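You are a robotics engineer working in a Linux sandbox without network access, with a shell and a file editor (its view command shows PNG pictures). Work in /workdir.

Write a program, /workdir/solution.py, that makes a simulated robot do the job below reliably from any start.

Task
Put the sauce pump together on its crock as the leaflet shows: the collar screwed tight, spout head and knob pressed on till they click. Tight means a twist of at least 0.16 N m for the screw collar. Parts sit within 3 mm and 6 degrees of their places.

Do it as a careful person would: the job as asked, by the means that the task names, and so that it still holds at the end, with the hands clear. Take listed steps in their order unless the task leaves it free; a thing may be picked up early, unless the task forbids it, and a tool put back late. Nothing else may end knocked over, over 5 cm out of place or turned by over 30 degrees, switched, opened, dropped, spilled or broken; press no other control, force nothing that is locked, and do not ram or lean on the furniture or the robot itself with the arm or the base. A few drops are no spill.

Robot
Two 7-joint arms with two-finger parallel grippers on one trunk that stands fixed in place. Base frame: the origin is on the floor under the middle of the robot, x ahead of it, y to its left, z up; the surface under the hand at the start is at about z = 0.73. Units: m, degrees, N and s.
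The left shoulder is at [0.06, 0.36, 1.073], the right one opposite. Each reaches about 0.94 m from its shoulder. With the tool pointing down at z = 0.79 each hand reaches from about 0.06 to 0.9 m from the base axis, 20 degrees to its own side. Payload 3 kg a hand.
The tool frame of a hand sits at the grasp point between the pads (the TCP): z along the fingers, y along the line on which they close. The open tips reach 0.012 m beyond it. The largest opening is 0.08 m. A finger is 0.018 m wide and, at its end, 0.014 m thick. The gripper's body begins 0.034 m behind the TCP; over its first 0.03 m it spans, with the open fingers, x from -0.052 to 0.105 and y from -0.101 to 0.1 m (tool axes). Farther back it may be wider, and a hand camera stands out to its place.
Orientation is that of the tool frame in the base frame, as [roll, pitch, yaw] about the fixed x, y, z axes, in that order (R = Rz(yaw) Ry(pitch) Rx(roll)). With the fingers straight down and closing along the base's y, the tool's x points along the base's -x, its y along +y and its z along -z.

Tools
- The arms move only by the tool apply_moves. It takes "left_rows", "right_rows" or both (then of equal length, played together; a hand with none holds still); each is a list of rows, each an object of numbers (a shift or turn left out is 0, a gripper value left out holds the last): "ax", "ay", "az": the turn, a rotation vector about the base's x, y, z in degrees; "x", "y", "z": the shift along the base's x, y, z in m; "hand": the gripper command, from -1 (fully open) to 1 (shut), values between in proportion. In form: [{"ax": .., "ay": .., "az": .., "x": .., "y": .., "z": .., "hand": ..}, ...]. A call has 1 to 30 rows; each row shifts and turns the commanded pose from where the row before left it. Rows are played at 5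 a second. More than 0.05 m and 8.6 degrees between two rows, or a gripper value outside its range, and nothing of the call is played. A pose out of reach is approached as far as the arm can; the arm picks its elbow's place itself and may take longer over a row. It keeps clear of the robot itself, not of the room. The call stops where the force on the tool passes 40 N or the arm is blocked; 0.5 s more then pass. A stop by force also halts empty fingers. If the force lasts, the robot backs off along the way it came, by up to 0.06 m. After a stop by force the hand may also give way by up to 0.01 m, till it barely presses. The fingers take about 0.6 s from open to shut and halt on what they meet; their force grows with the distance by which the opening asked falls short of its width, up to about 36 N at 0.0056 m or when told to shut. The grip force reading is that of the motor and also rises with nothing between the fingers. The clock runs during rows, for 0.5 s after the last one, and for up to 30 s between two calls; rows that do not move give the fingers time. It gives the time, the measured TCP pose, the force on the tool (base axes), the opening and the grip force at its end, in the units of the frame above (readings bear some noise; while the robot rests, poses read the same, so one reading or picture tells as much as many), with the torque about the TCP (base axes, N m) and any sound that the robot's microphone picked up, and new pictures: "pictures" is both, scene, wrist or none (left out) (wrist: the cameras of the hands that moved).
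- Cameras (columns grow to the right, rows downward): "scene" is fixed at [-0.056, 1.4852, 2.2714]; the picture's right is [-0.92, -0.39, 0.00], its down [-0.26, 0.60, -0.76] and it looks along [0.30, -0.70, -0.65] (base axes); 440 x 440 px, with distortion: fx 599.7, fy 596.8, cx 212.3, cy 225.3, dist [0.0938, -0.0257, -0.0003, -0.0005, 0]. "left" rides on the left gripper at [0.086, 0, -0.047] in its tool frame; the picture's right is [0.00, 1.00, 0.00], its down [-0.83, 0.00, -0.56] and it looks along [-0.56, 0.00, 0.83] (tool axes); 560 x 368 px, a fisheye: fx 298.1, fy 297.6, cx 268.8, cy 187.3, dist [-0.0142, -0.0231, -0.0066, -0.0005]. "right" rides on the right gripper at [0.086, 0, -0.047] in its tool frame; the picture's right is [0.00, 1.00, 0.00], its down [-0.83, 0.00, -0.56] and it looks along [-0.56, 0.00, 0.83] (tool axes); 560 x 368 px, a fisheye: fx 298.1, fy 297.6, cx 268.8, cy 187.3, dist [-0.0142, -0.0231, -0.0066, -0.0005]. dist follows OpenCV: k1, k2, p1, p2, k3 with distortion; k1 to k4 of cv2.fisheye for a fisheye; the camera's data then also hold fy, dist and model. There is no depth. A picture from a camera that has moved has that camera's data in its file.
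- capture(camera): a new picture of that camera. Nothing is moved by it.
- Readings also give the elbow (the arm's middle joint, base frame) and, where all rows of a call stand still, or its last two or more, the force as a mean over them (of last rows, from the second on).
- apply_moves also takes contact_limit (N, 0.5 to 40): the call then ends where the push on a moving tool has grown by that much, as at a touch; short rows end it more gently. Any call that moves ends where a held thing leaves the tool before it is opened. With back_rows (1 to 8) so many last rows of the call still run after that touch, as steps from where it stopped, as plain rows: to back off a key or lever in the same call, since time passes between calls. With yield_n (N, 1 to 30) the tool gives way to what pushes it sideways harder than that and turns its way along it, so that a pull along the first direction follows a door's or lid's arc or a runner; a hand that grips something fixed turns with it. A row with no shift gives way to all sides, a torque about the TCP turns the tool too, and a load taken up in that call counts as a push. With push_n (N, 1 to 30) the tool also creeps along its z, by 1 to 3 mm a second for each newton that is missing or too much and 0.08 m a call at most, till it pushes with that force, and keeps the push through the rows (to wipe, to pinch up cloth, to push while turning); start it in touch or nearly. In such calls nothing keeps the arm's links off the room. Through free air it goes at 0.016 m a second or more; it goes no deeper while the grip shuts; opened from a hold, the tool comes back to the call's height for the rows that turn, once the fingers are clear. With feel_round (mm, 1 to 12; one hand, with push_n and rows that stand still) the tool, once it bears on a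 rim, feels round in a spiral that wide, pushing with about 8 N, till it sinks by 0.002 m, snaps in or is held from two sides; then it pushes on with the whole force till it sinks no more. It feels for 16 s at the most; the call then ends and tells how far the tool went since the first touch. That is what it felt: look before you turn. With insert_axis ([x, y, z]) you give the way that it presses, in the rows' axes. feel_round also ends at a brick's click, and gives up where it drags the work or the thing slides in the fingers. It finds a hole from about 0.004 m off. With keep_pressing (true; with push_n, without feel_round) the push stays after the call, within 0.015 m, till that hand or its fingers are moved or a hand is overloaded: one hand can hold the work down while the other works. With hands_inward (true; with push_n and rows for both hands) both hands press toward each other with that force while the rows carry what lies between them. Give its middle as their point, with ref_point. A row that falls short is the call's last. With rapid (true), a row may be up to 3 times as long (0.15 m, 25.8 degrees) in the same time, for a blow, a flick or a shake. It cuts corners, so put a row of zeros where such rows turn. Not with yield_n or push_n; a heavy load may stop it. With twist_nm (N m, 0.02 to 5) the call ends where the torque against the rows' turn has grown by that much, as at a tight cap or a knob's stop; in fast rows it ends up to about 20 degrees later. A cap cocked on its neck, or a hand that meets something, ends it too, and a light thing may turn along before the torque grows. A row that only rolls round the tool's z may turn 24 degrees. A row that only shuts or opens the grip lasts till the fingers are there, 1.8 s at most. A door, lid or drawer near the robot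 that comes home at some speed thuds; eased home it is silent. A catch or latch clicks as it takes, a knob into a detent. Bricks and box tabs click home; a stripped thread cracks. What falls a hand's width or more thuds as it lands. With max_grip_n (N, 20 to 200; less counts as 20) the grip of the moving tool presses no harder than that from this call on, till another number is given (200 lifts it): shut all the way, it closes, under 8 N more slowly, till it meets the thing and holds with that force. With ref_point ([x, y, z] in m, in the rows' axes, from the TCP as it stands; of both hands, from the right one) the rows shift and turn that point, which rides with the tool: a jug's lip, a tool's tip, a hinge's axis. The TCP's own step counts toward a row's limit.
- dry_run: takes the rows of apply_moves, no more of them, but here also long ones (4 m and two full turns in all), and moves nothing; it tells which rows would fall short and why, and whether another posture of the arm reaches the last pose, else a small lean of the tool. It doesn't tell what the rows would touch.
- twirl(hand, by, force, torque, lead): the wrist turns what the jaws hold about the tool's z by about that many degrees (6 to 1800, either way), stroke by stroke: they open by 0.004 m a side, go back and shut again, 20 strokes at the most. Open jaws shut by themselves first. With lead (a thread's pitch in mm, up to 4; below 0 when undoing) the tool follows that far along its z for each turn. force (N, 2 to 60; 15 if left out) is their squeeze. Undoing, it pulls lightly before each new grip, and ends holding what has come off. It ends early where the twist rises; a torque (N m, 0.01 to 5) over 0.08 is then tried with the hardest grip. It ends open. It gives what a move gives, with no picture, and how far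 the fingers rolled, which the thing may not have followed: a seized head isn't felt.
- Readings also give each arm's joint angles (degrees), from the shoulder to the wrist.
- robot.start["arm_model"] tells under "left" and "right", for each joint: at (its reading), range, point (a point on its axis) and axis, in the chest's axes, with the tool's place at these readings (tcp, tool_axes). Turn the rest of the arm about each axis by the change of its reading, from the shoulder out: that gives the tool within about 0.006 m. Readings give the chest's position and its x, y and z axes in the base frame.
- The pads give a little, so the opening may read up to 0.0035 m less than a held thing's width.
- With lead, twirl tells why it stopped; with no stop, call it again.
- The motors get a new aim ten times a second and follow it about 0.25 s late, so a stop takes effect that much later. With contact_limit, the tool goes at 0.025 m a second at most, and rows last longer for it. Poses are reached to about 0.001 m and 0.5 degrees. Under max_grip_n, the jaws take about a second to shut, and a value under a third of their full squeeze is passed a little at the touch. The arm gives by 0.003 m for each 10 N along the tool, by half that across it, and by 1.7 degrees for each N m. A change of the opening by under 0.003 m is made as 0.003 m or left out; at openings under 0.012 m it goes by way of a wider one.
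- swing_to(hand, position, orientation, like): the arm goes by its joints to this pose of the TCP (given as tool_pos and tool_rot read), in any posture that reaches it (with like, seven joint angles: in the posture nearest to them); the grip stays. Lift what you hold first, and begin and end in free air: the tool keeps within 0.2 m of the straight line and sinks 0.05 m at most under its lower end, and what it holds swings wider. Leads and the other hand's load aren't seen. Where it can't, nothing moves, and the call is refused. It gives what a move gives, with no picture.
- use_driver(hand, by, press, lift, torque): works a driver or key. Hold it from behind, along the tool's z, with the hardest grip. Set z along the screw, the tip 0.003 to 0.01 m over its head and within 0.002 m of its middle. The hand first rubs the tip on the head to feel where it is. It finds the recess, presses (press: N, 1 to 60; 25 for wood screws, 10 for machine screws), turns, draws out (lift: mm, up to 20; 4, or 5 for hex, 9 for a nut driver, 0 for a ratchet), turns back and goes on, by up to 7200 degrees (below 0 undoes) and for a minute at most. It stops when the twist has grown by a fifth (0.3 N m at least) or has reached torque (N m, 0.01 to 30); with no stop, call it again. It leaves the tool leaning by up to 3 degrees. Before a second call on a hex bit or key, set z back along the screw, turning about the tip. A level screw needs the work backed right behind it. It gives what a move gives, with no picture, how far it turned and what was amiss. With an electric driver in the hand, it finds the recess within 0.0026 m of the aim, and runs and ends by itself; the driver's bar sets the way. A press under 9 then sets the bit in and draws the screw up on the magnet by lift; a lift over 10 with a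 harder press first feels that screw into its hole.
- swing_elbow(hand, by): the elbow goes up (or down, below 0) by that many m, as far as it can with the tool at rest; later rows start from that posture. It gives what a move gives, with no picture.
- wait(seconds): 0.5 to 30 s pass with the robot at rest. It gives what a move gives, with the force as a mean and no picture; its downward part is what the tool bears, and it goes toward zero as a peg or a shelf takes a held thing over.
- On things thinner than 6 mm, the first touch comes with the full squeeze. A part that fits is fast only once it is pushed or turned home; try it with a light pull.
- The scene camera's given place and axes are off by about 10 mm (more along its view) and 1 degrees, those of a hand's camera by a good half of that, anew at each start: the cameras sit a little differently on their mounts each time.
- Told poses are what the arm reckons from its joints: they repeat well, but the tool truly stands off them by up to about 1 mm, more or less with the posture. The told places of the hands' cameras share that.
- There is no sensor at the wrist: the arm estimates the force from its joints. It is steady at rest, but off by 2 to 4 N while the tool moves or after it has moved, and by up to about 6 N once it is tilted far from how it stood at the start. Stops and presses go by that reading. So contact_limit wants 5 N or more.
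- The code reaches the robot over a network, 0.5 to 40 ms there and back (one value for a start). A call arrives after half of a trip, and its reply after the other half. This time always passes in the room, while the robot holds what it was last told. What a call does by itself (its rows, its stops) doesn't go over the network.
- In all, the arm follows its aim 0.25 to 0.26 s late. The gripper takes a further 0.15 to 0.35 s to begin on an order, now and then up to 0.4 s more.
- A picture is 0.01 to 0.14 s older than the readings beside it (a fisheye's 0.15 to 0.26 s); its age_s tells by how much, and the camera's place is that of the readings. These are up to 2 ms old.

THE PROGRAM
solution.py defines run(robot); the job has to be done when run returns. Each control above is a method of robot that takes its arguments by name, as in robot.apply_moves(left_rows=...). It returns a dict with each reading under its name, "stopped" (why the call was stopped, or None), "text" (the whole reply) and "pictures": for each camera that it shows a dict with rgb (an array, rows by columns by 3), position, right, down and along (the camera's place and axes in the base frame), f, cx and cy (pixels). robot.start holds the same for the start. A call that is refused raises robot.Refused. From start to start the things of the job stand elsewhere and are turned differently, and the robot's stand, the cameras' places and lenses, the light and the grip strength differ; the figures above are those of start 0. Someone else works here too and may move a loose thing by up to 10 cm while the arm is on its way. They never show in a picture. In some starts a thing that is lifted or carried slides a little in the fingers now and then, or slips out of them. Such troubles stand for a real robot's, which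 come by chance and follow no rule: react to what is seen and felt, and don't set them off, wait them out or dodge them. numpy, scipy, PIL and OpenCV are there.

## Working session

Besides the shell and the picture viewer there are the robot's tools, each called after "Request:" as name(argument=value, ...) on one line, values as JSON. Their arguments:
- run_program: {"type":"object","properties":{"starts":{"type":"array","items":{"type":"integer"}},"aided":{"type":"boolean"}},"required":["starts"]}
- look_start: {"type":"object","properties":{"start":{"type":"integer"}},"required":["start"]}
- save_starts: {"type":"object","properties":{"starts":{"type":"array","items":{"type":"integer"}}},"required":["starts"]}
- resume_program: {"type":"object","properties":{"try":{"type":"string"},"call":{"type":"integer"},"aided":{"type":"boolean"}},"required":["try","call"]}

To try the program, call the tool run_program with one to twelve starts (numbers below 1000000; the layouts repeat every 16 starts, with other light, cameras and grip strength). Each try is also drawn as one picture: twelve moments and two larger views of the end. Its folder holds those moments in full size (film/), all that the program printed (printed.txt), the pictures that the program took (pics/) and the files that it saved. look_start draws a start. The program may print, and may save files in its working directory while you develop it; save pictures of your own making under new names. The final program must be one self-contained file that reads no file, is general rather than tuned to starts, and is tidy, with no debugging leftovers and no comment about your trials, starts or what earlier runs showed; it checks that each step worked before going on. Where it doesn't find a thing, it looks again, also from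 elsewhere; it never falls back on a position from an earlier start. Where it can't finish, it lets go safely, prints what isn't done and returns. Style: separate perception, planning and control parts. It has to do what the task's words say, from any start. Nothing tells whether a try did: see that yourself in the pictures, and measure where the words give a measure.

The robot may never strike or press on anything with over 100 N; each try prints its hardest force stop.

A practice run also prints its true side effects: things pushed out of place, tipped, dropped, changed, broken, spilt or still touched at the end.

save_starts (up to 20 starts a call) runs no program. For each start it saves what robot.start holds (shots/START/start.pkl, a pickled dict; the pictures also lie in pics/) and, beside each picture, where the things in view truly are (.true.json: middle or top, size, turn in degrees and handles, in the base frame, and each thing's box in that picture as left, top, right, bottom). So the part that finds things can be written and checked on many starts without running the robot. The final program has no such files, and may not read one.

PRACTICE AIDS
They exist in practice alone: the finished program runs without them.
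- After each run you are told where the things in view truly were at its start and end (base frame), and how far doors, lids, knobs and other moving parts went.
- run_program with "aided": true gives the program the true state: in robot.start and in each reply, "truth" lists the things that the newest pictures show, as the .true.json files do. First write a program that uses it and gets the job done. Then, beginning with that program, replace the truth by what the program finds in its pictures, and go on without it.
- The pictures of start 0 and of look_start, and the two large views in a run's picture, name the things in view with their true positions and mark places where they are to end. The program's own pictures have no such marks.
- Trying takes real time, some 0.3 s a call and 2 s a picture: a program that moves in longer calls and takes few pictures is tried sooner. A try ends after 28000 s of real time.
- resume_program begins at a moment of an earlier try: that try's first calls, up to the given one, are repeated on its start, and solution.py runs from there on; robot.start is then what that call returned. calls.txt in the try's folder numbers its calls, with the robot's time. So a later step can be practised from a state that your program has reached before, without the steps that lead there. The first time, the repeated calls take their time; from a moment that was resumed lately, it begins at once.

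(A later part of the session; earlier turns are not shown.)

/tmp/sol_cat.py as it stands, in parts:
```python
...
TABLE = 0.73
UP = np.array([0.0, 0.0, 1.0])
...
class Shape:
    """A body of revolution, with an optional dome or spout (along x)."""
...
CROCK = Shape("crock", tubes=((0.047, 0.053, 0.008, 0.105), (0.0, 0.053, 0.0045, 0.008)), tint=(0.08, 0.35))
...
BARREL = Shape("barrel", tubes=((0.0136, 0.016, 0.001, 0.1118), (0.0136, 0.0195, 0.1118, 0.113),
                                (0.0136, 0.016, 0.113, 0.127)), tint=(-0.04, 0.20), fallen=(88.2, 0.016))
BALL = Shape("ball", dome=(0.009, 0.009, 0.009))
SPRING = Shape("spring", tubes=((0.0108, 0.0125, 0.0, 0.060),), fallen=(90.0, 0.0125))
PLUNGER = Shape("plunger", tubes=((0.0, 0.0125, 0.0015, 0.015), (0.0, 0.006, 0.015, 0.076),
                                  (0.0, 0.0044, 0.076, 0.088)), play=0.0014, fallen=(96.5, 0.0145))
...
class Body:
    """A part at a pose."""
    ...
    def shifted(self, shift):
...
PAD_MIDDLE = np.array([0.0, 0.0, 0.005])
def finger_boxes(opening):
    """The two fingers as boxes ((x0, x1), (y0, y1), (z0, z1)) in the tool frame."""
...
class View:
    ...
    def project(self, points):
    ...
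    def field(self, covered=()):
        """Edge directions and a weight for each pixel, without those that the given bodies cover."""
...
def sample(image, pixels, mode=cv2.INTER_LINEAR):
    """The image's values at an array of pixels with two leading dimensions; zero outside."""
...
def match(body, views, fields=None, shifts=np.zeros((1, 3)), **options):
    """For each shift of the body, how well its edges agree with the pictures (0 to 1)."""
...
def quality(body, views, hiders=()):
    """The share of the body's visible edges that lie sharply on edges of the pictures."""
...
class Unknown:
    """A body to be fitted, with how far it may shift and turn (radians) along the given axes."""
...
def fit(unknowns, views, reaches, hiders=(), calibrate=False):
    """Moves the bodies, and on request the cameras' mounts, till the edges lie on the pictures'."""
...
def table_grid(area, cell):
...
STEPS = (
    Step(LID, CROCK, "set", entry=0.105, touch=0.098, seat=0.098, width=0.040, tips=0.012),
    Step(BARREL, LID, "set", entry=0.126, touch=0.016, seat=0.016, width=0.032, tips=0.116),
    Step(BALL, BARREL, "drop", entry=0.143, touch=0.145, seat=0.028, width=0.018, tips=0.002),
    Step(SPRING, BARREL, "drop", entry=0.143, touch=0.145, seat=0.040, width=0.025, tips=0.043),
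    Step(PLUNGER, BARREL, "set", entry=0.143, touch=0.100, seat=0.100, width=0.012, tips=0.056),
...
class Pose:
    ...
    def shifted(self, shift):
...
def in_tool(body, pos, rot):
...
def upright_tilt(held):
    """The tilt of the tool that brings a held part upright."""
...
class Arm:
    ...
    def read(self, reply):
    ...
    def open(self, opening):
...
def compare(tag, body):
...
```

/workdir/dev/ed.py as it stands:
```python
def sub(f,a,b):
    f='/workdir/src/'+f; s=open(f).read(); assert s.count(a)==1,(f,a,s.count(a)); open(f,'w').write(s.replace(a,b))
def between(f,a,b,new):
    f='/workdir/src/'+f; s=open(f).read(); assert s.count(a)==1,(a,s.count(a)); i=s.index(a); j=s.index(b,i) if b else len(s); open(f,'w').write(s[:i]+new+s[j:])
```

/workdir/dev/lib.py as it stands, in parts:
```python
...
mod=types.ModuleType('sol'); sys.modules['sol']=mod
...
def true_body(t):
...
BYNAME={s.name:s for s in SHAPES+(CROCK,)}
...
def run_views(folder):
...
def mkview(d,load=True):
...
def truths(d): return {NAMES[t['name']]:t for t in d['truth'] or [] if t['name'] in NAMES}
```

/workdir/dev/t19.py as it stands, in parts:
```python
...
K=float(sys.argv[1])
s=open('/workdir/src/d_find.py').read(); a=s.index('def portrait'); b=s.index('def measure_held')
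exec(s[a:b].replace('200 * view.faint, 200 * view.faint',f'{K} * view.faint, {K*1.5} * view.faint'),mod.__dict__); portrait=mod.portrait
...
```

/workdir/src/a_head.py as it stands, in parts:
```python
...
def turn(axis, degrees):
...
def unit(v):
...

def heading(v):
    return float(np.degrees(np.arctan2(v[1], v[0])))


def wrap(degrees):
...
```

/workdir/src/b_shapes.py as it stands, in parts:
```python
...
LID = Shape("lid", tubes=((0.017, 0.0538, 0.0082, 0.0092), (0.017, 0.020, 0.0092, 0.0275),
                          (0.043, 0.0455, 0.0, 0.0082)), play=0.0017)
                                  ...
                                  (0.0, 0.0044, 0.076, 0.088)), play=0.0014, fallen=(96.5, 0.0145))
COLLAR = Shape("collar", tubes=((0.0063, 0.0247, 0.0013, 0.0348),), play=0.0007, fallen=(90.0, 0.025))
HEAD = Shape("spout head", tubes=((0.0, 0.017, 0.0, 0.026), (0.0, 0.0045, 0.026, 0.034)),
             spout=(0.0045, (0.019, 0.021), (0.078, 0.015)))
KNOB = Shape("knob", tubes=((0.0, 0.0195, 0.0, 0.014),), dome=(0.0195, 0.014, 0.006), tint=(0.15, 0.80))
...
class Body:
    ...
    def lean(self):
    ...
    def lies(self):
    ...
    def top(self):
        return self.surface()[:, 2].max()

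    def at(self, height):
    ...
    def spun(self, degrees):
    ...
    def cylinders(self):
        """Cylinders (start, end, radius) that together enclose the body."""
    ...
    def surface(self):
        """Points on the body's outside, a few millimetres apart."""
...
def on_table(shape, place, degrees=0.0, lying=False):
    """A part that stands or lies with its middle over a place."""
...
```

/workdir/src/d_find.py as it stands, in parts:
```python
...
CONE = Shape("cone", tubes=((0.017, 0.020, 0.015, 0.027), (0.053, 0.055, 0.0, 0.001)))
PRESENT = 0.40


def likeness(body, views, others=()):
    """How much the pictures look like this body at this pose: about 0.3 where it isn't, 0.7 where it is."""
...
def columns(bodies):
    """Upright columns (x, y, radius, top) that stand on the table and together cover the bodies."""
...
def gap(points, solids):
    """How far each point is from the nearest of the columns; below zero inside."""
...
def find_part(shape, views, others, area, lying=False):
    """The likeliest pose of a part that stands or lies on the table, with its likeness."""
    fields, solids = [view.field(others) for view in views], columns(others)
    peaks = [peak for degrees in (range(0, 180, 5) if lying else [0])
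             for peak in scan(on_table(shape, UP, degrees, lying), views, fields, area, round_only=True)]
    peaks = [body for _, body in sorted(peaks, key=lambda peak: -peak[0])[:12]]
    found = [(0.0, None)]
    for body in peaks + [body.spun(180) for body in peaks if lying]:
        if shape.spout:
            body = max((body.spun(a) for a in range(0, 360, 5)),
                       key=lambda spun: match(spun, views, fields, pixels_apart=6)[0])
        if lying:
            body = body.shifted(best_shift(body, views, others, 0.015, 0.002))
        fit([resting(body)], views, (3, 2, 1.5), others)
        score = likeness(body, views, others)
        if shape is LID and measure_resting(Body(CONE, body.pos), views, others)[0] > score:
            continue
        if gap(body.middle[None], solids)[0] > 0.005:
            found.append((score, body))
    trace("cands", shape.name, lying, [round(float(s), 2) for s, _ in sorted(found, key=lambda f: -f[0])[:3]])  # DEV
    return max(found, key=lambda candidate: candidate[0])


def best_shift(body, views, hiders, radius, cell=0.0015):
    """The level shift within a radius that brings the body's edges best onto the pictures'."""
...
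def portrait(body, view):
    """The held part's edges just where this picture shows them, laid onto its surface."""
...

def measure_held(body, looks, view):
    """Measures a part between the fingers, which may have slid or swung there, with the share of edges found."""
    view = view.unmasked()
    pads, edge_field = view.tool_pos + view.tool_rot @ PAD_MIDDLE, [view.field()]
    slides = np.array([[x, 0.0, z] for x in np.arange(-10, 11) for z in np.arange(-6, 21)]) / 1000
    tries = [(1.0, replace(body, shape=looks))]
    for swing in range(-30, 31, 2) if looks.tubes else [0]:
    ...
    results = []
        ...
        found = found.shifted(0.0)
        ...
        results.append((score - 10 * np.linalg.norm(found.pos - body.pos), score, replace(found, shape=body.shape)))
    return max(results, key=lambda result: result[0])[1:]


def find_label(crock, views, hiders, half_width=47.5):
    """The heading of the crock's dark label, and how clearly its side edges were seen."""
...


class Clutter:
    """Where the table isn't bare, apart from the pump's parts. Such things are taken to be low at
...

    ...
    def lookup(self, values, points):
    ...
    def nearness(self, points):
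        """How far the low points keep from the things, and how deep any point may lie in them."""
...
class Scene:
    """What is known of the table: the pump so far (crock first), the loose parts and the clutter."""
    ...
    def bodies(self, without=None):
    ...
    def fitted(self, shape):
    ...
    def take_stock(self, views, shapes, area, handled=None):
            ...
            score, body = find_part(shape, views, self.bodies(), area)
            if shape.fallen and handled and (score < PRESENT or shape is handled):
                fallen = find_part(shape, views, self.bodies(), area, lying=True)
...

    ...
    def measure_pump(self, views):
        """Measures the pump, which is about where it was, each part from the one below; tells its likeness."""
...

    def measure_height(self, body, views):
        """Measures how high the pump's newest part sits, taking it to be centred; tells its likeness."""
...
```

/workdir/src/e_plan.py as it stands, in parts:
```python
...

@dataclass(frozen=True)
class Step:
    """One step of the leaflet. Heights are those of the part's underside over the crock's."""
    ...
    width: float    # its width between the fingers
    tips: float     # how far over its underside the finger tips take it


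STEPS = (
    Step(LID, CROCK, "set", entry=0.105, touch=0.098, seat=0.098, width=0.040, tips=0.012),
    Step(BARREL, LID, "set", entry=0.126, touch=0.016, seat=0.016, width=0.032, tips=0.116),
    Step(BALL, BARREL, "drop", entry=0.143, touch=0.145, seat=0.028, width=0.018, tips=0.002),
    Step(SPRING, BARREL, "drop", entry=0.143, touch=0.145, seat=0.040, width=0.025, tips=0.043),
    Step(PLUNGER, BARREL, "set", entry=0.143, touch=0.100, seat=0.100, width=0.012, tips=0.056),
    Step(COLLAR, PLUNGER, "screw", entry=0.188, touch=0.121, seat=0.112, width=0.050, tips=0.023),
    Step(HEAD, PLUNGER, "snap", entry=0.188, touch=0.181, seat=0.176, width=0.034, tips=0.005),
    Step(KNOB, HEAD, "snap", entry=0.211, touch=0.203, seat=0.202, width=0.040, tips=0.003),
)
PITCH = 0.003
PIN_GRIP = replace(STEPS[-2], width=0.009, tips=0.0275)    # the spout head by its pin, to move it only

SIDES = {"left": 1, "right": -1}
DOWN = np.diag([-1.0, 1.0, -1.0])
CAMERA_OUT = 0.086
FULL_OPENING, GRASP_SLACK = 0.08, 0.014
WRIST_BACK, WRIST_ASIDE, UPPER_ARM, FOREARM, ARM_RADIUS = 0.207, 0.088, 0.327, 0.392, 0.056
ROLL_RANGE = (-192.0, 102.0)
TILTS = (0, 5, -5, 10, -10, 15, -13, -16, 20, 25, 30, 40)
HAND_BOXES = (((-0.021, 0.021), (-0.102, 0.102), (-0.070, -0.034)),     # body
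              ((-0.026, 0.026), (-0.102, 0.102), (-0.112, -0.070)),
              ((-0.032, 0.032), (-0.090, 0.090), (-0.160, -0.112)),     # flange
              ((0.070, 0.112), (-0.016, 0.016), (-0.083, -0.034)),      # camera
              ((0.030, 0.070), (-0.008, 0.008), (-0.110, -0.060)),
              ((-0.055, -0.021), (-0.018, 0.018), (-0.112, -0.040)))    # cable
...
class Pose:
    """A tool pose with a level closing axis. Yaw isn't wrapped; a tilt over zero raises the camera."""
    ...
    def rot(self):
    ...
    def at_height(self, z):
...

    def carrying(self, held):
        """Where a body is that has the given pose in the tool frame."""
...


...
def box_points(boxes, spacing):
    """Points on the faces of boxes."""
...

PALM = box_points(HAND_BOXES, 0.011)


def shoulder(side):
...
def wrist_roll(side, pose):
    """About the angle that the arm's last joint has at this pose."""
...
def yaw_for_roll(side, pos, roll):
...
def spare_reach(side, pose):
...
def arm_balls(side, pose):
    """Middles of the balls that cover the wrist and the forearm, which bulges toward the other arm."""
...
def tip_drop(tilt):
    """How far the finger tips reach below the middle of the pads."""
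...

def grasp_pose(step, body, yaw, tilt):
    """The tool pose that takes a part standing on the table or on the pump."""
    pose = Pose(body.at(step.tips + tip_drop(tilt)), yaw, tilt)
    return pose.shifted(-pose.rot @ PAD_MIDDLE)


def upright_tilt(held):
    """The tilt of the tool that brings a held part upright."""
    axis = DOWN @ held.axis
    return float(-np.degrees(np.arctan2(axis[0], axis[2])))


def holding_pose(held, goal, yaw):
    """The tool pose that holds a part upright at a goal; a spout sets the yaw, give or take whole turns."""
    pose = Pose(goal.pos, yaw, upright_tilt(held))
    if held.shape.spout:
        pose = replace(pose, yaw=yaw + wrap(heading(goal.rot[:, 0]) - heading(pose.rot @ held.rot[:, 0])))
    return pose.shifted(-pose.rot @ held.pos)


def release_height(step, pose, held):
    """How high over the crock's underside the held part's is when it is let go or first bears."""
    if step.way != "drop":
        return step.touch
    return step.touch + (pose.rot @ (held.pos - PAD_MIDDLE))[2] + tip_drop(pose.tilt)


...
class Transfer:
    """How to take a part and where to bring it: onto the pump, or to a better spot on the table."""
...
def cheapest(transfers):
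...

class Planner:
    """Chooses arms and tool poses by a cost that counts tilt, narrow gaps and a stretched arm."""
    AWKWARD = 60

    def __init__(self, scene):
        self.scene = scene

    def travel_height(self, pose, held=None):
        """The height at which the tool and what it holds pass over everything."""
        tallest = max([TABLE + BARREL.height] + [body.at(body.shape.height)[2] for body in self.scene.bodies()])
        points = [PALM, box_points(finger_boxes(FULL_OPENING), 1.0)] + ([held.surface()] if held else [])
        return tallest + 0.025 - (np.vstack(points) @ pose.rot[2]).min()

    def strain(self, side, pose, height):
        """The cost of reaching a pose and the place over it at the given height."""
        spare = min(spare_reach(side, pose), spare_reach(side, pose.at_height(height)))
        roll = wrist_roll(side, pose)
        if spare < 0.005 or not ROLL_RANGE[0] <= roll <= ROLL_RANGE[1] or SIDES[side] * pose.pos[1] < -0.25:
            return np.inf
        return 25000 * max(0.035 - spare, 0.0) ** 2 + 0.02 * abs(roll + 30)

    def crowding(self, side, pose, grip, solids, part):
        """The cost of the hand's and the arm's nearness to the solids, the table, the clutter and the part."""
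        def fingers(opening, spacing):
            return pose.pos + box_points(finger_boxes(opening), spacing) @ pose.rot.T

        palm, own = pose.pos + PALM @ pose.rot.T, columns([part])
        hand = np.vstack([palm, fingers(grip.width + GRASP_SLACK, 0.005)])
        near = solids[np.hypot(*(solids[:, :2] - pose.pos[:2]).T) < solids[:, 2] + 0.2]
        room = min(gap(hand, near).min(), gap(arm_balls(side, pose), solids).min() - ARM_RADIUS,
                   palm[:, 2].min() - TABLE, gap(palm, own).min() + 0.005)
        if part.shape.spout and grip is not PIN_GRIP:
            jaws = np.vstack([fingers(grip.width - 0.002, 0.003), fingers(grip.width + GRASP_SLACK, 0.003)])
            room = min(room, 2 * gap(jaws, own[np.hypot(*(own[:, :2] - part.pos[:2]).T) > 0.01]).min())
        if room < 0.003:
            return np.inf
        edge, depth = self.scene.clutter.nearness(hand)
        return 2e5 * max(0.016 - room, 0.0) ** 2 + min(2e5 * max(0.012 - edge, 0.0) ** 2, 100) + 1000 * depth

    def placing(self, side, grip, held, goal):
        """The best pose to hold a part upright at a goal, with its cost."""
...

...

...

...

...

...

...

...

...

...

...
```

```bash
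cd /workdir/dev && cat > t23.py <<'EOF'
from lib import *
s=open('/workdir/src/d_find.py').read(); a=s.index('def measure_held'); b=s.index('def find_label')
exec(s[a:b].replace('return max(results, key=lambda result: result[0])[1:]','return results'),mod.__dict__); mh=mod.measure_held
for run in sys.argv[1:]:
  D=run_views(run); cur=None
  for d in D:
    if not d['held']: cur=None; continue
    v=mkview(d); sh=BYNAME[d['held'][0]]; T=truths(d)
    if cur!=sh:
        cur=sh; H=Body(sh,*d['held'][1:]); b=Body(sh,d['pos']+d['rot']@H.pos,d['rot']@H.rot); L=portrait(b,v); n=0
        t0=(true_body(T[sh]).pos-b.pos)@d['rot']
        continue
    b=Body(sh,d['pos']+d['rot']@H.pos,d['rot']@H.rot)
    R=mh(b,L,v); t=(true_body(T[sh]).pos-b.pos)@d['rot']-t0 if sh in T else np.zeros(3)
    f=lambda r:f"{r[1]:.2f} {((r[2].pos-b.pos)@d['rot']*1e3)[[0,2]].round(1)} {upright_tilt(in_tool(r[2],d['pos'],d['rot']))-upright_tilt(H):.1f}"
    print(run[4:],d['call'],sh.name[:5],len(L.marks[0]),'true',(t*1e3)[[0,2]].round(1),'nom',f(R[0]),'best',f(max(R[1:],key=lambda r:r[0])),flush=True)
EOF
python t23.py 018_start0 018_start1 018_start6; cat > t24.py <<'EOF'
from lib import *
COIL=Shape('coil',tubes=((0.0,0.0123,0.0595,0.060),))
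for run in sys.argv[1:]:
    for d in run_views(run)[12:]:
        T=truths(d)
        if CROCK not in T or d['held']: continue
        c=true_body(T[CROCK]); v=mkview(d)
        if np.hypot(*(c.pos-v.eye)[:2])>0.015 or d['pos'][2]>.99: continue
        on=[s.shape for s in STEPS if s.shape in T and np.hypot(*(true_body(T[s.shape]).pos-c.pos)[:2])<0.005]
        if PLUNGER in on or BARREL not in on: continue
        S=Scene(); S.pump=[c]+[Body(s.shape,c.pos+s.seat*UP) for s in STEPS[:2]]
        s0=S.measure_pump([v]); out=f"{run} {d['call']} pump {s0:.2f}"
        for sh,h,real in ((BALL,.019,BALL),(COIL,.04,SPRING)):
            b=Body(sh,S.pump[-1].pos*[1,1,0]+(TABLE+h)*UP); sft=best_shift(b,[v],S.pump,0.002,0.0005); b=b.shifted(sft)
            out+=f" | {sh.name} {'IN ' if real in on else 'out'} {(sft*1e3)[:2].round(1)} match {match(b,[v],hiders=S.pump)[0]:.2f} q {quality(b,[v],S.pump):.2f}"
        print(out,flush=True)
EOF
python t24.py 018_start0 018_start1 018_start6 017_start28
```

```text
start0 42 lid 598 true [-0.5  0.5] nom 0.51 [-0.2 -0.3] -0.0 best 0.68 [-1.1  0. ] 0.2
start0 44 lid 598 true [-1.1  0.4] nom 0.45 [-0.5 -0.3] 1.1 best 0.68 [-1.  -0.1] 0.0
start0 69 barre 586 true [ 0.3 -0. ] nom 0.81 [ 0.2 -0.2] -0.1 best 0.81 [ 0.2 -0.2] -0.1
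start0 71 barre 586 true [ 0.1 -0.6] nom 0.82 [ 0.3 -0.5] -0.1 best 0.82 [ 0.3 -0.5] -0.1
start0 96 ball 527 true [0.3 3.3] nom 0.23 [-0.1  0. ] -0.2 best 0.36 [-0.1  2.6] -0.1
start0 98 ball 527 true [0.3 2.5] nom 0.28 [-0.3  0.5] 0.1 best 0.45 [-2.1  3.9] 0.1
start0 122 sprin 808 true [-0.1  0.5] nom 0.44 [0.6 0.4] -0.7 best 0.56 [-2.2  1.9] 0.4
start0 124 sprin 808 true [-0.2  0.5] nom 0.57 [0. 1.] -0.5 best 0.62 [0.2 0.9] -0.2
start0 149 plung 480 true [-0.4  0. ] nom 0.80 [0.1 0.4] -0.1 best 0.80 [-0.   0.7] -0.4
start0 151 plung 480 true [-0.4  0. ] nom 0.80 [0.3 0.3] -0.3 best 0.80 [0.3 0.3] -0.3
start0 218 colla 806 true [-0.   0.5] nom 0.84 [ 0.2 -0.1] 0.1 best 0.84 [ 0.2 -0.1] 0.1
start0 220 colla 806 true [-0.   0.1] nom 0.83 [0.1 0.3] 0.0 best 0.83 [0.1 0.3] 0.0
start0 385 spout 719 true [0.5 0.4] nom 0.73 [ 0.  -0.2] 0.1 best 0.73 [-0.1 -0.2] 0.2
start0 387 spout 719 true [ 1.1 -0.5] nom 0.76 [-0.2 -0.1] -0.1 best 0.76 [-0.3 -0.1] 0.1
start0 423 knob 494 true [-1. -0.] nom 0.67 [0.2 0.2] 0.0 best 0.66 [0.2 0.3] -0.2
start0 425 knob 494 true [-0.7  0.3] nom 0.64 [0.4 0.2] 0.1 best 0.64 [0.4 0.3] -0.1
start1 42 lid 660 true [0.7 0.2] nom 0.74 [ 0.2 -0.1] -0.0 best 0.74 [ 0.1 -0.2] 0.1
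start1 44 lid 660 true [0.6 0.6] nom 0.75 [ 0.2 -0. ] 0.0 best 0.75 [ 0.2 -0. ] 0.0
start1 66 barre 728 true [0.1 8. ] nom 0.31 [-0.8  0.4] 0.2 best 0.63 [0.2 8.1] 0.0
start1 68 barre 728 true [0.4 8.3] nom 0.30 [-0.9 -0.1] 0.5 best 0.63 [0.1 7.6] 0.1
start1 93 ball 772 true [ 0.3 -0.2] nom 0.45 [0.3 0.2] 0.3 best 0.45 [0.3 0.2] 0.3
start1 95 ball 772 true [0.3 0. ] nom 0.47 [0.2 0.1] 1.0 best 0.47 [-0.2  0.4] 1.3
start1 119 sprin 786 true [0.4 0.5] nom 0.65 [-0.2 -0. ] 0.1 best 0.65 [-0.2 -0. ] 0.1
start1 121 sprin 786 true [-0.3 -0.1] nom 0.63 [-0.4 -0.3] 0.0 best 0.63 [-0.5 -0.2] -0.1
start1 146 knob 641 true [0.4 0.5] nom 0.65 [-0.   0.1] 0.1 best 0.65 [-0.   0.1] 0.1
start1 165 plung 438 true [0.9 0.2] nom 0.74 [0.5 0.1] -0.2 best 0.72 [0.2 0.6] -0.5
start1 167 plung 438 true [1.2 0.4] nom 0.74 [0.3 0.3] -0.1 best 0.74 [0.3 0.3] -0.1
start1 192 colla 819 true [0.4 0.3] nom 0.58 [0.1 0.2] 0.1 best 0.58 [0.1 0.2] 0.1
start1 194 colla 819 true [-0.4  0. ] nom 0.61 [ 0.2 -0.2] -0.1 best 0.61 [ 0.2 -0.2] -0.1
start6 77 lid 642 true [0.4 0.7] nom 0.73 [-0.1 -0.2] 0.3 best 0.73 [-0.  -0.2] 0.2
start6 79 lid 642 true [-0.1  0.2] nom 0.72 [ 0.1 -0.2] 0.2 best 0.72 [ 0.1 -0.2] 0.2
start6 101 barre 690 true [ 0.8 -0. ] nom 0.67 [-0.4  0.1] 0.1 best 0.67 [-0.4  0.1] 0.1
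start6 103 barre 690 true [ 0.4 -0.5] nom 0.67 [0. 0.] 0.1 best 0.67 [0. 0.] 0.1
start6 131 ball 574 true [-0.4  0.7] nom 0.55 [-0.2  0.2] 0.1 best 0.55 [-0.2  0.2] 0.1
start6 133 ball 574 true [-0.3  0. ] nom 0.59 [-0.  0.] -0.0 best 0.59 [-0.  0.] -0.0
start6 160 sprin 692 true [-0.3 -0.1] nom 0.56 [-0.1  0.1] 0.2 best 0.56 [-0.1  0.1] 0.2
start6 162 sprin 692 true [-0.3  0. ] nom 0.53 [0.  0.2] 0.1 best 0.51 [-0.1  0.9] -0.9
start6 187 spout 433 true [0.8 0.1] nom 0.47 [0.6 0.1] -0.5 best 0.49 [ 0.4 -0.4] 1.1
start6 206 plung 390 true [ 0.7 -0.1] nom 0.76 [ 0.2 -0.2] 0.1 best 0.76 [ 0.2 -0.2] 0.1
start6 208 plung 390 true [ 0.6 -0.4] nom 0.69 [-0.1 -0.3] 0.2 best 0.70 [-0.1 -0.9] 1.1
start6 233 colla 759 true [ 0.4 -0.2] nom 0.85 [0.2 0.2] 0.0 best 0.85 [0.2 0.2] 0.0
start6 235 colla 759 true [0.9 0.2] nom 0.85 [-0.1 -0. ] 0.1 best 0.85 [-0.1 -0. ] 0.1
start6 403 spout 529 true [0.2 0. ] nom 0.67 [-0.3  0.1] -0.1 best 0.67 [-0.3  0.1] -0.1
start6 405 spout 529 true [-0.1  0.3] nom 0.49 [ 0.5 -0.4] -0.6 best 0.67 [-0.8  0. ] -0.0
start6 441 knob 433 true [ 0.2 -0.1] nom 0.73 [-0.4 -0.1] 0.1 best 0.73 [-0.4 -0.1] 0.1
start6 443 knob 433 true [0.2 0.5] nom 0.73 [-0.2 -0. ] 0.1 best 0.73 [-0.2 -0. ] 0.1
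018_start0 108 pump 0.74 | ball IN  [0.  1.5] match 0.60 q 0.40 | coil out [-2.   1.5] match 0.70 q 0.45
018_start0 135 pump 0.69 | ball IN  [1.  0.5] match 0.81 q 0.42 | coil IN  [0. 0.] match 0.84 q 0.71
018_start1 105 pump 0.86 | ball IN  [0. 0.] match 0.89 q 0.68 | coil out [ 1.  -1.5] match 0.51 q 0.33
018_start1 132 pump 0.85 | ball IN  [0. 0.] match 0.91 q 0.66 | coil IN  [-0.5  0.5] match 0.83 q 0.67
018_start6 143 pump 0.69 | ball IN  [0.5 1. ] match 0.78 q 0.35 | coil out [ 1.5 -1.5] match 0.70 q 0.39
018_start6 173 pump 0.85 | ball IN  [0. 0.] match 0.70 q 0.61 | coil IN  [-1.  0.] match 0.79 q 0.58
017_start28 120 pump 0.72 | ball IN  [0.5 0. ] match 0.83 q 0.47 | coil out [-1.5  2. ] match 0.58 q 0.40
```

```bash
cd /workdir && grep -h "dry_run" -r runs/*/calls.txt | head -3; grep -rh "would fall short\|every row" runs/*/printed.txt | head -8 | cut -c1-420
```

```text
34 40.3 s dry_run
35 40.4 s dry_run
{'stopped': None, 'text': 'left hand would fall short: row 1, 2, 3 (row 1: joint 2, 7 at its end (1 is at the shoulder); short by 0.107 m and 1.0 degrees; no clear posture reaches the last pose from here)', 'left hand would fall short': 'row 1, 2, 3 (row 1: joint 2, 7 at its end (1 is at the shoulder); short by 0.107 m and 1.0 degrees; no clear posture reaches the last pose from here)'}
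{'stopped': None, 'text': 'every row is in reach', 'every row is in reach': ''}
```

```bash
cd /workdir/dev && python - <<'EOF'
from ed import *
# ---------------- shapes
sub('b_shapes.py','''        return self.surface()[:, 2].max()
''','''        return max(max(start[2], end[2]) + radius * np.hypot(*unit(end - start)[:2])
                   for start, end, radius in self.cylinders())

    @property
    def heading(self):
        """Where the spout points, or the top end of a part that lies."""
        return heading(self.axis if self.lies else self.rot[:, 0])
''')
sub('b_shapes.py',", play=0.0007, fallen=(90.0, 0.025))",", play=0.0007)")
# ---------------- finding
sub('d_find.py','''            if shape.fallen and handled and (score < PRESENT or shape is handled):''','''            if shape.fallen and self.calibrated and (score < CERTAIN or shape is handled):''')
sub('d_find.py','''PRESENT = 0.40
''','''PRESENT, CERTAIN = 0.40, 0.47
''')
sub('d_find.py','''    for body in peaks + [body.spun(180) for body in peaks if lying]:
''','''    if lying and shape is SPRING:    # alike at both ends: the one nearer to the robot counts as its top
        peaks = [body.spun(180 * (body.axis[0] > 0)) for body in peaks]
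    elif lying:
        peaks += [body.spun(180) for body in peaks]
    for body in peaks:
''')
sub('d_find.py','''class Clutter:''','''def gleam(barrel, view, height, radius):
    """How clearly a bright ring, or a spot at radius zero, shows down the barrel, as the spring and the ball make."""
    angles, radii = np.linspace(0, 2 * np.pi, 48, endpoint=False), radius + np.linspace(-1, 1, 11) * (0.002 if radius else 0.007)
    spokes = radii[:, None, None] * np.stack([np.cos(angles), np.sin(angles), 0 * angles], 1)
    light, scores = np.log(view.rgb.mean(2) + 8), []
    for shift in itertools.product(np.linspace(-0.0015, 0.0015, 7), np.linspace(-0.0015, 0.0015, 7), [0.0]):
        profile = sample(light, view.project(barrel.pos * [1, 1, 0] + (TABLE + height) * UP + shift + spokes))
        ridge = profile[4:7].max(0) - np.maximum(profile[:4].min(0), profile[7:].min(0))
        scores.append(np.median(ridge))
    return max(scores)


class Clutter:''')
between('d_find.py','    def measure_height(',None,'''    def measure_height(self, views):
        """Measures how high the pump's newest part sits, taking it to be centred; also tells its likeness."""
        body, others = self.pump[-1], self.bodies(without=self.pump[-1].shape)
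        lifts = np.arange(-0.012, 0.0121, 0.0005)[:, None] * UP
        score = match(body, views, None, lifts, hiders=others) - 5 * np.abs(lifts[:, 2])
        found = body.shifted(lifts[score.argmax()])
        fit([Unknown(found, np.array([0.0005, 0.0005, 0.003, 1e-4, 1e-4, 1e-4]))], views, (2, 1.5), others)
        return found.pos[2], likeness(found, views, others)

    def measure_spout(self, views):
        """Measures the heading of the spout on the pump."""
        head, others, fields = self.fitted(HEAD), self.bodies(without=HEAD), [view.field() for view in views]
        found = max((head.spun(degrees) for degrees in range(0, 360, 3)),
                    key=lambda spun: match(spun, views, fields, pixels_apart=5, hiders=others)[0])
        fit([Unknown(found, np.array([0.0005, 0.0005, 0.0005, 1e-4, 1e-4, 0.1]))], views, (3, 2, 1.5), others)
        head.rot = found.rot
        return head.heading

    def note_fitted(self, body, views, leeway):
        """Adds a part to the pump if the pictures show it there, at about its height; tells whether they do."""
        before, self.pump = self.pump, self.pump + [body]
        if self.measure_pump(views) > PRESENT:
            if body.shape.spout:
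                self.measure_spout(views)
            height, score = self.measure_height(views)
            compare(f"  seated {score:.2f} dz {(height - body.pos[2]) * 1000:.1f}", self.pump[-1])  # DEV
            if score > CERTAIN and abs(height - body.pos[2]) < leeway:
                return True
        self.pump = before
        return False
''')
# ---------------- planning
between('e_plan.py','    tips: float     #','SIDES = ','''    tips: float     # how far over its underside the finger tips take it
    waist: float = None     # how far from its underside the fingers take it when it has fallen over


STEPS = (
    Step(LID, CROCK, "set", entry=0.105, touch=0.098, seat=0.098, width=0.040, tips=0.012),
    Step(BARREL, LID, "set", entry=0.126, touch=0.016, seat=0.016, width=0.032, tips=0.116, waist=0.091),
    Step(BALL, BARREL, "drop", entry=0.143, touch=0.145, seat=0.019, width=0.018, tips=0.002),
    Step(SPRING, BARREL, "drop", entry=0.143, touch=0.145, seat=0.040, width=0.025, tips=0.043, waist=0.045),
    Step(PLUNGER, BARREL, "set", entry=0.143, touch=0.100, seat=0.100, width=0.012, tips=0.056, waist=0.065),
    Step(COLLAR, PLUNGER, "screw", entry=0.188, touch=0.121, seat=0.112, width=0.050, tips=0.023),
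    Step(HEAD, PLUNGER, "snap", entry=0.188, touch=0.181, seat=0.176, width=0.034, tips=0.005),
    Step(KNOB, HEAD, "snap", entry=0.211, touch=0.203, seat=0.202, width=0.040, tips=0.003),
)
PIN_GRIP = replace(STEPS[-2], width=0.009, tips=0.0275)    # the spout head by its pin, to move it only
THREAD_PITCH = 0.003

''')
sub('e_plan.py','''TILTS = (0, 5, -5, 10, -10, 15, -13, -16, 20, 25, 30, 40)
''','''TILTS = (0, 5, -5, 10, -10, 15, -13, -16, 20, 25, 30, 40)
RAISING_TILTS, STEEPEST = (40, 35, 45), 58    # a fallen part is taken at a slant and set up at the opposite one
''')
sub('e_plan.py','''    def carrying(self, held):''','''    def toward(self, goal, step=0.04):
        """Evenly spaced poses up to a goal, each within a row of the last."""
        shift, yaw, tilt = goal.pos - self.pos, goal.yaw - self.yaw, goal.tilt - self.tilt
        count = int(max(np.linalg.norm(shift) / step, np.hypot(yaw, tilt) / 7.5)) + 1
        return [Pose(self.pos + share * shift, self.yaw + share * yaw, self.tilt + share * tilt)
                for share in np.arange(1, count + 1) / count]

    def carrying(self, held):''')
between('e_plan.py','def grasp_pose(','def release_height(','''def grasp_pose(step, body, yaw, tilt):
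    """The tool pose that takes a part. One that lies sets the yaw, give or take half turns."""
    if body.lies:
        pose = Pose(body.at(step.waist), yaw + wrap(2 * (body.heading - yaw)) / 2, tilt)
        pose = pose.at_height(max(pose.pos[2], TABLE + 0.0015 + tip_drop(tilt)))
    else:
        pose = Pose(body.at(step.tips + tip_drop(tilt)), yaw, tilt)
    return pose.shifted(-pose.rot @ PAD_MIDDLE)


def upright_tilt(held):
    """The tilt of the tool that brings a held part upright."""
    axis = DOWN @ held.axis
    return float(-np.degrees(np.arctan2(axis[0], axis[2])))


def holding_pose(held, goal, yaw):
    """The tool pose with this yaw that holds a part at a goal's place and lean."""
    upright = upright_tilt(held)
    pose = Pose(goal.pos, yaw, upright - np.copysign(goal.lean, upright))
    return pose.shifted(-pose.rot @ held.pos)


''')
between('e_plan.py','class Planner:',None,'''class Planner:
    """Chooses arms and tool poses by a cost that counts tilt, narrow gaps and a stretched arm."""
    AWKWARD, ASKEW = 60, 15

    def __init__(self, scene):
        self.scene = scene
        self.shunned = []   # (side, pose, extra cost) of poses that turned out badly

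    # ---- reach and room

    def travel_height(self, pose, held=None):
        """The height at which the tool and what it holds pass over everything."""
        tallest = max([TABLE + BARREL.height] + [body.top for body in self.scene.bodies()])
        points = [PALM, OPEN_FINGERS] + ([held.surface()] if held else [])
        return tallest + 0.025 - (np.vstack(points) @ pose.rot[2]).min()

    def over(self, pose, held=None):
        return pose.at_height(max(pose.pos[2], self.travel_height(pose, held)))

    def route(self, side, start, goal, held):
        """Poses on the way between two, clear over everything and drawn in where the arm would be too short."""
        poses = [self.over(pose, held) for pose in start.toward(goal, 0.036)[:-1]]
        inward = [unit((shoulder(side) - pose.pos) * [1, 1, 0]) for pose in poses]
        return [pose.shifted(1.2 * max(0.01 - spare_reach(side, pose), 0.0) * way) for pose, way in zip(poses, inward)]

    def strain(self, side, pose, height):
        """The cost of reaching a pose and the place over it at the given height."""
        spare = min(spare_reach(side, pose), spare_reach(side, pose.at_height(height)))
        roll = wrist_roll(side, pose)
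        if (spare < 0.005 or not ROLL_RANGE[0] <= roll <= ROLL_RANGE[1] or abs(pose.tilt) > STEEPEST
                or SIDES[side] * pose.pos[1] < -0.25):
            return np.inf
        shun = sum(cost for arm, bad, cost in self.shunned if arm == side and abs(pose.tilt - bad.tilt) < 4
                   and abs(pose.yaw - bad.yaw) < 12 and np.hypot(*(pose.pos - bad.pos)[:2]) < 0.02)
        return 25000 * max(0.035 - spare, 0.0) ** 2 + 0.02 * abs(roll + 30) + shun

    def crowding(self, side, pose, grip, solids, part):
        """The cost of the hand's and the arm's nearness to the solids, the table, the clutter and the part."""
        def fingers(opening, spacing):
            return pose.pos + box_points(finger_boxes(opening), spacing) @ pose.rot.T

        palm, own = pose.pos + PALM @ pose.rot.T, columns([] if part.lies else [part])
        hand = np.vstack([palm, fingers(grip.width + GRASP_SLACK, 0.005)])
        near = solids[np.hypot(*(solids[:, :2] - pose.pos[:2]).T) < solids[:, 2] + 0.2]
        room = min(gap(hand, near).min(), gap(arm_balls(side, pose), solids).min() - ARM_RADIUS,
                   palm[:, 2].min() - TABLE, gap(palm, own).min() + 0.005)
        if part.shape.spout and grip is not PIN_GRIP:
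            jaws = np.vstack([fingers(grip.width - 0.002, 0.003), fingers(grip.width + GRASP_SLACK, 0.003)])
            room = min(room, 2 * gap(jaws, own[np.hypot(*(own[:, :2] - part.pos[:2]).T) > 0.01]).min())
        if room < 0.003:
            return np.inf
        edge, depth = self.scene.clutter.nearness(hand)
        return 2e5 * max(0.016 - room, 0.0) ** 2 + min(2e5 * max(0.012 - edge, 0.0) ** 2, 100) + 1000 * depth

    # ---- grasping and placing

    def grasps(self, grip, body, favoured, tilts=TILTS):
        """Ways to take a part that are in reach and clear, as (cost, side, pose), tilt by tilt."""
        solids = columns(self.scene.bodies(without=body.shape))
        for tilt in tilts:
            height, found = self.travel_height(Pose(body.pos, 0.0, tilt)) + grip.tips, []
            for side, roll in itertools.product(SIDES, np.arange(ROLL_RANGE[0] + 2, ROLL_RANGE[1], 140 if body.lies else 3)):
                pose = grasp_pose(grip, body, yaw_for_roll(side, body.pos, roll), tilt)
                cost = self.strain(side, pose, height)
                if np.isfinite(cost):
                    cost += self.crowding(side, pose, grip, solids, body) + abs(tilt - tilts[0]) + 4 * (side != favoured)
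                    found.append((cost, side, pose))
            yield sorted((grasp for grasp in found if np.isfinite(grasp[0])), key=lambda grasp: grasp[0])

    def placing(self, side, grip, held, goal, askew=np.inf):
        """The best pose to hold a part at a goal, with its cost; missing the goal's heading costs as given."""
        solids = columns(self.scene.bodies(without=held.shape))
        solids = solids[(np.hypot(*(solids[:, :2] - goal.pos[:2]).T) > 0.006) | (solids[:, 2] > goal.shape.radius + 0.02)]
        yaws = [(yaw_for_roll(side, goal.pos, roll), 0.0) for roll in np.arange(ROLL_RANGE[0] + 10, ROLL_RANGE[1], 15)]
        if held.shape.spout or goal.lies:
            aligned = wrap(goal.heading - holding_pose(held, goal, 0.0).carrying(held).heading)
            yaws = [(aligned + turns, 0.0) for turns in (-360, 0, 360)] + [(yaw, askew) for yaw, _ in yaws]
        poses = [(holding_pose(held, goal, yaw), extra) for yaw, extra in yaws]
        height, best = self.travel_height(poses[0][0], held), (np.inf, None)
        for cost, pose in sorted(((self.strain(side, pose, height) + extra, pose) for pose, extra in poses), key=first):
            if cost < best[0]:
                best = min(best, (cost + self.crowding(side, pose, grip, solids, pose.carrying(held)), pose), key=first)
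        return best

    def fitting_goal(self, step, held):
        """Where on the pump the held part is to be let go or to bear."""
        pos = self.scene.fitted(step.guide).pos * [1, 1, 0] + (TABLE + release_height(step, held)) * UP
        return Body(step.shape, pos, turn("z", self.scene.label))

    def fitting(self, side, step, held):
        """The best pose to hold a part on the pump, with its cost. A spout can be turned afterwards."""
        return self.placing(side, step, held, self.fitting_goal(step, held), self.ASKEW)

    def direct(self, step, body, favoured):
        """The best way to bring a part onto the pump in one grasp, or None."""
        if body.lies and step.touch + step.waist < step.entry + 0.015:
            return None
        best, placings, tilts = None, {}, RAISING_TILTS if body.lies else TILTS
        for tilt, grasps in zip(tilts, self.grasps(step, body, favoured, tilts)):
            for cost, side, pose in grasps:
                if best and cost >= best.cost:
                    break
                key = (side, pose.tilt, pose.yaw if step.shape.spout or body.lies else 0)
                if key not in placings:
                    placings[key] = self.fitting(side, step, in_tool(body, pose.pos, pose.rot))
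                more, place = placings[key]
                best = cheapest([best, place and Transfer(step, side, pose, place, cost + more)])
            if best and best.cost <= abs(tilt - tilts[0]) + 5:
                break
        return best

    def free_spots(self, shape, lying=False):
        """Roomy places on the table near the middle of the work area, the best first."""
        spots, solids = table_grid(((0.50, 0.76), (-0.24, 0.25)), 0.02).reshape(-1, 3), columns(self.scene.bodies(without=shape))
        room = np.minimum(gap(spots, solids), self.scene.clutter.lookup(self.scene.clutter.room, spots))
        merit = np.minimum(room, 0.11) - 0.15 * np.hypot(spots[:, 0] - 0.6, spots[:, 1])
        for i in np.argsort(-merit)[:32:2]:
            for degrees in (180, 150, -150) if lying else range(0, 360, 45) if shape.spout else [0]:
                spot = on_table(shape, spots[i], degrees, lying)
                foot = spot.surface()
                if min(gap(foot, solids).min(), self.scene.clutter.lookup(self.scene.clutter.room, foot).min()) > 0.025:
                    yield spot

    def setting_aside(self, side, grip, held):
        """A free spot for the held part and the pose that puts it there, or None."""
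        for lying in (False, True) if held.shape.fallen else [False]:
            options = [(*self.placing(side, grip, held, spot), spot) for spot in itertools.islice(self.free_spots(held.shape, lying), 16)]
            _, place, spot = min(options, key=first, default=(np.inf, None, None))
            if place:
                return spot, place
        return None

    def foresee(self, step):
        """A planner for the scene as it will be at a later step."""
        later = copy.copy(self)
        scene = later.scene = copy.copy(self.scene)
        scene.pump, scene.loose = list(scene.pump), dict(scene.loose)
        for earlier in STEPS[:STEPS.index(step)]:
            if scene.loose.pop(earlier.shape, None):
                scene.pump.append(Body(earlier.shape, scene.pump[0].pos + earlier.seat * UP, turn("z", scene.label)))
        return later

    def by_way_of_table(self, step, favoured, lying=False):
        """The best way to move a part now to a spot from where it can go on in its turn, or None."""
        body, later, best = self.scene.loose[step.shape], self.foresee(step), None
        tilts = RAISING_TILTS if body.lies and not lying else TILTS[:5] if lying else TILTS
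        grasps = [(cost + 15 * (grip is PIN_GRIP), grip, side, pose)
                  for grip in ([step, PIN_GRIP] if step.shape.spout else [step])
                  for found in self.grasps(grip, body, favoured, tilts) for cost, side, pose in found[:3]]
        grasps = sorted(grasps, key=first)[:6]
        for spot in itertools.islice(self.free_spots(step.shape, lying), 12) if grasps else ():
            later.scene.loose[step.shape] = spot
            onward = later.direct(step, spot, favoured) or lying and later.by_way_of_table(step, favoured)
            for cost, grip, side, pose in grasps if onward else ():
                more, place = self.placing(side, grip, in_tool(body, pose.pos, pose.rot), spot)
                best = cheapest([best, place and Transfer(grip, side, pose, place, cost + more + onward.cost + 15, spot)])
            if best and best.cost < grasps[0][0] + self.AWKWARD * (1.0 if lying else 0.65):
                break
        return best

    def transfer(self, step, favoured, relay=True):
        """The way to get a part onto the pump in its turn: directly, or first to a better spot. None if there is none."""
        body = self.scene.loose[step.shape]
        best = self.foresee(step).direct(step, body, favoured)
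        for lying in (False, True) if body.lies else [False]:
            if not best or relay and best.cost > self.AWKWARD:
                best = cheapest([best, self.by_way_of_table(step, favoured, lying)])
        return best

    # ---- working on the pump

    def turning(self, step, twist, favoured):
        """A grasp on the pump's top part, as (side, pose, twist), with as much of the twist as the wrist allows."""
        body = self.scene.fitted(step.shape)
        for share in (1.0, 0.5, 0.25):
            for _, side, pose in itertools.chain.from_iterable(self.grasps(step, body, favoured)):
                on_the_way = pose.toward(grasp_pose(step, body, pose.yaw + share * twist, pose.tilt))
                if all(np.isfinite(self.strain(side, later, self.travel_height(pose))) for later in on_the_way):
                    return side, pose, share * twist
        return None

    def screwing(self):
        """The arm that best reaches the collar from straight above, or None."""
        collar = self.scene.fitted(COLLAR)
        poses = {side: Pose(collar.at(0.04), yaw_for_roll(side, collar.pos, -30)) for side in SIDES}
        costs = {side: self.strain(side, pose, self.travel_height(pose)) for side, pose in poses.items()}
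        side = min(costs, key=costs.get)
        return side if np.isfinite(costs[side]) else None

    def looking(self, point, azimuths, sides, distance, held=None, tilts=(0, 15, -15)):
        """The arm and pose to look at a point from about one of the given azimuths and a distance, or None."""
        options, heights = [], {tilt: self.travel_height(Pose(point, 0.0, tilt), held) for tilt in tilts}
        for side, azimuth, swerve, tilt, nearer in itertools.product(
                sides, azimuths, (0, 20, -20, 45, -45, 90, -90, 135, -135), tilts, (0.0, min(distance, 0.04))):
            yaw = yaw_for_roll(side, point, -45)
            pose = Pose(point, yaw + wrap(azimuth + swerve - 180 - yaw), tilt)
            pose = pose.shifted(-pose.rot @ CAMERA - (distance - nearer) * turn("z", pose.yaw)[:, 0])
            pose = pose.at_height(max(heights[tilt], point[2] + 0.04))
            cost = self.strain(side, pose, pose.pos[2]) + abs(swerve) / 2 + abs(tilt) + 200 * nearer
            if np.isfinite(cost):
                depth = self.scene.clutter.nearness(pose.pos + PALM @ pose.rot.T)[1]
                options.append((cost + 1000 * depth, side, pose))
        return min(options, key=first)[1:] if options else None
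''')
sub('e_plan.py','CAMERA_OUT = 0.086\n','CAMERA = np.array([0.086, 0.0, -0.047])\n')
sub('e_plan.py','''PALM = box_points(HAND_BOXES, 0.011)
''','''PALM, OPEN_FINGERS = box_points(HAND_BOXES, 0.011), box_points(finger_boxes(FULL_OPENING), 1.0)
''')
between('e_plan.py','def release_height(','@dataclass\nclass Transfer','''def release_height(step, held):
    """How high over the crock's underside the held part's is when it is let go or first bears."""
    if step.way != "drop":
        return step.touch
    pose = Pose(held.pos, 0.0, upright_tilt(held))
    return step.touch + (pose.rot @ (held.pos - PAD_MIDDLE))[2] + tip_drop(pose.tilt)


''')
sub('a_head.py','''def heading(v):''','''def first(option):
    return option[0]


def heading(v):''')
EOF
grep -n "first" ../src/[b-d]_*.py | grep -v '"""' | head -20
```

```text
../src/b_shapes.py:89:    first = unit(np.cross(normal, [0.6, 0.64, 0.48]))
../src/b_shapes.py:90:    return _circle(middle, radius * np.array([first, np.cross(normal, first)]), 0.004)[0]
../src/b_shapes.py:111:    first = unit(np.cross(sight, UP + 1e-4))
../src/b_shapes.py:112:    axes = np.array([first, np.cross(sight / distance, first)]) * np.sqrt(1 - distance ** -2) * scale
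../src/b_shapes.py:129:SHAPES = (COLLAR, KNOB, BARREL, LID, HEAD, PLUNGER, SPRING, BALL)    # the most distinct first
../src/d_find.py:91:    first = (hits | fingers).argmax(0), np.arange(len(rays))
../src/d_find.py:94:    marks = body.local(steps[first][hits[first]]), (tangents @ body.rot)[hits[first]]
../src/d_find.py:227:    def first_calibration(self, views):
../src/d_find.py:249:            self.first_calibration(views)
```

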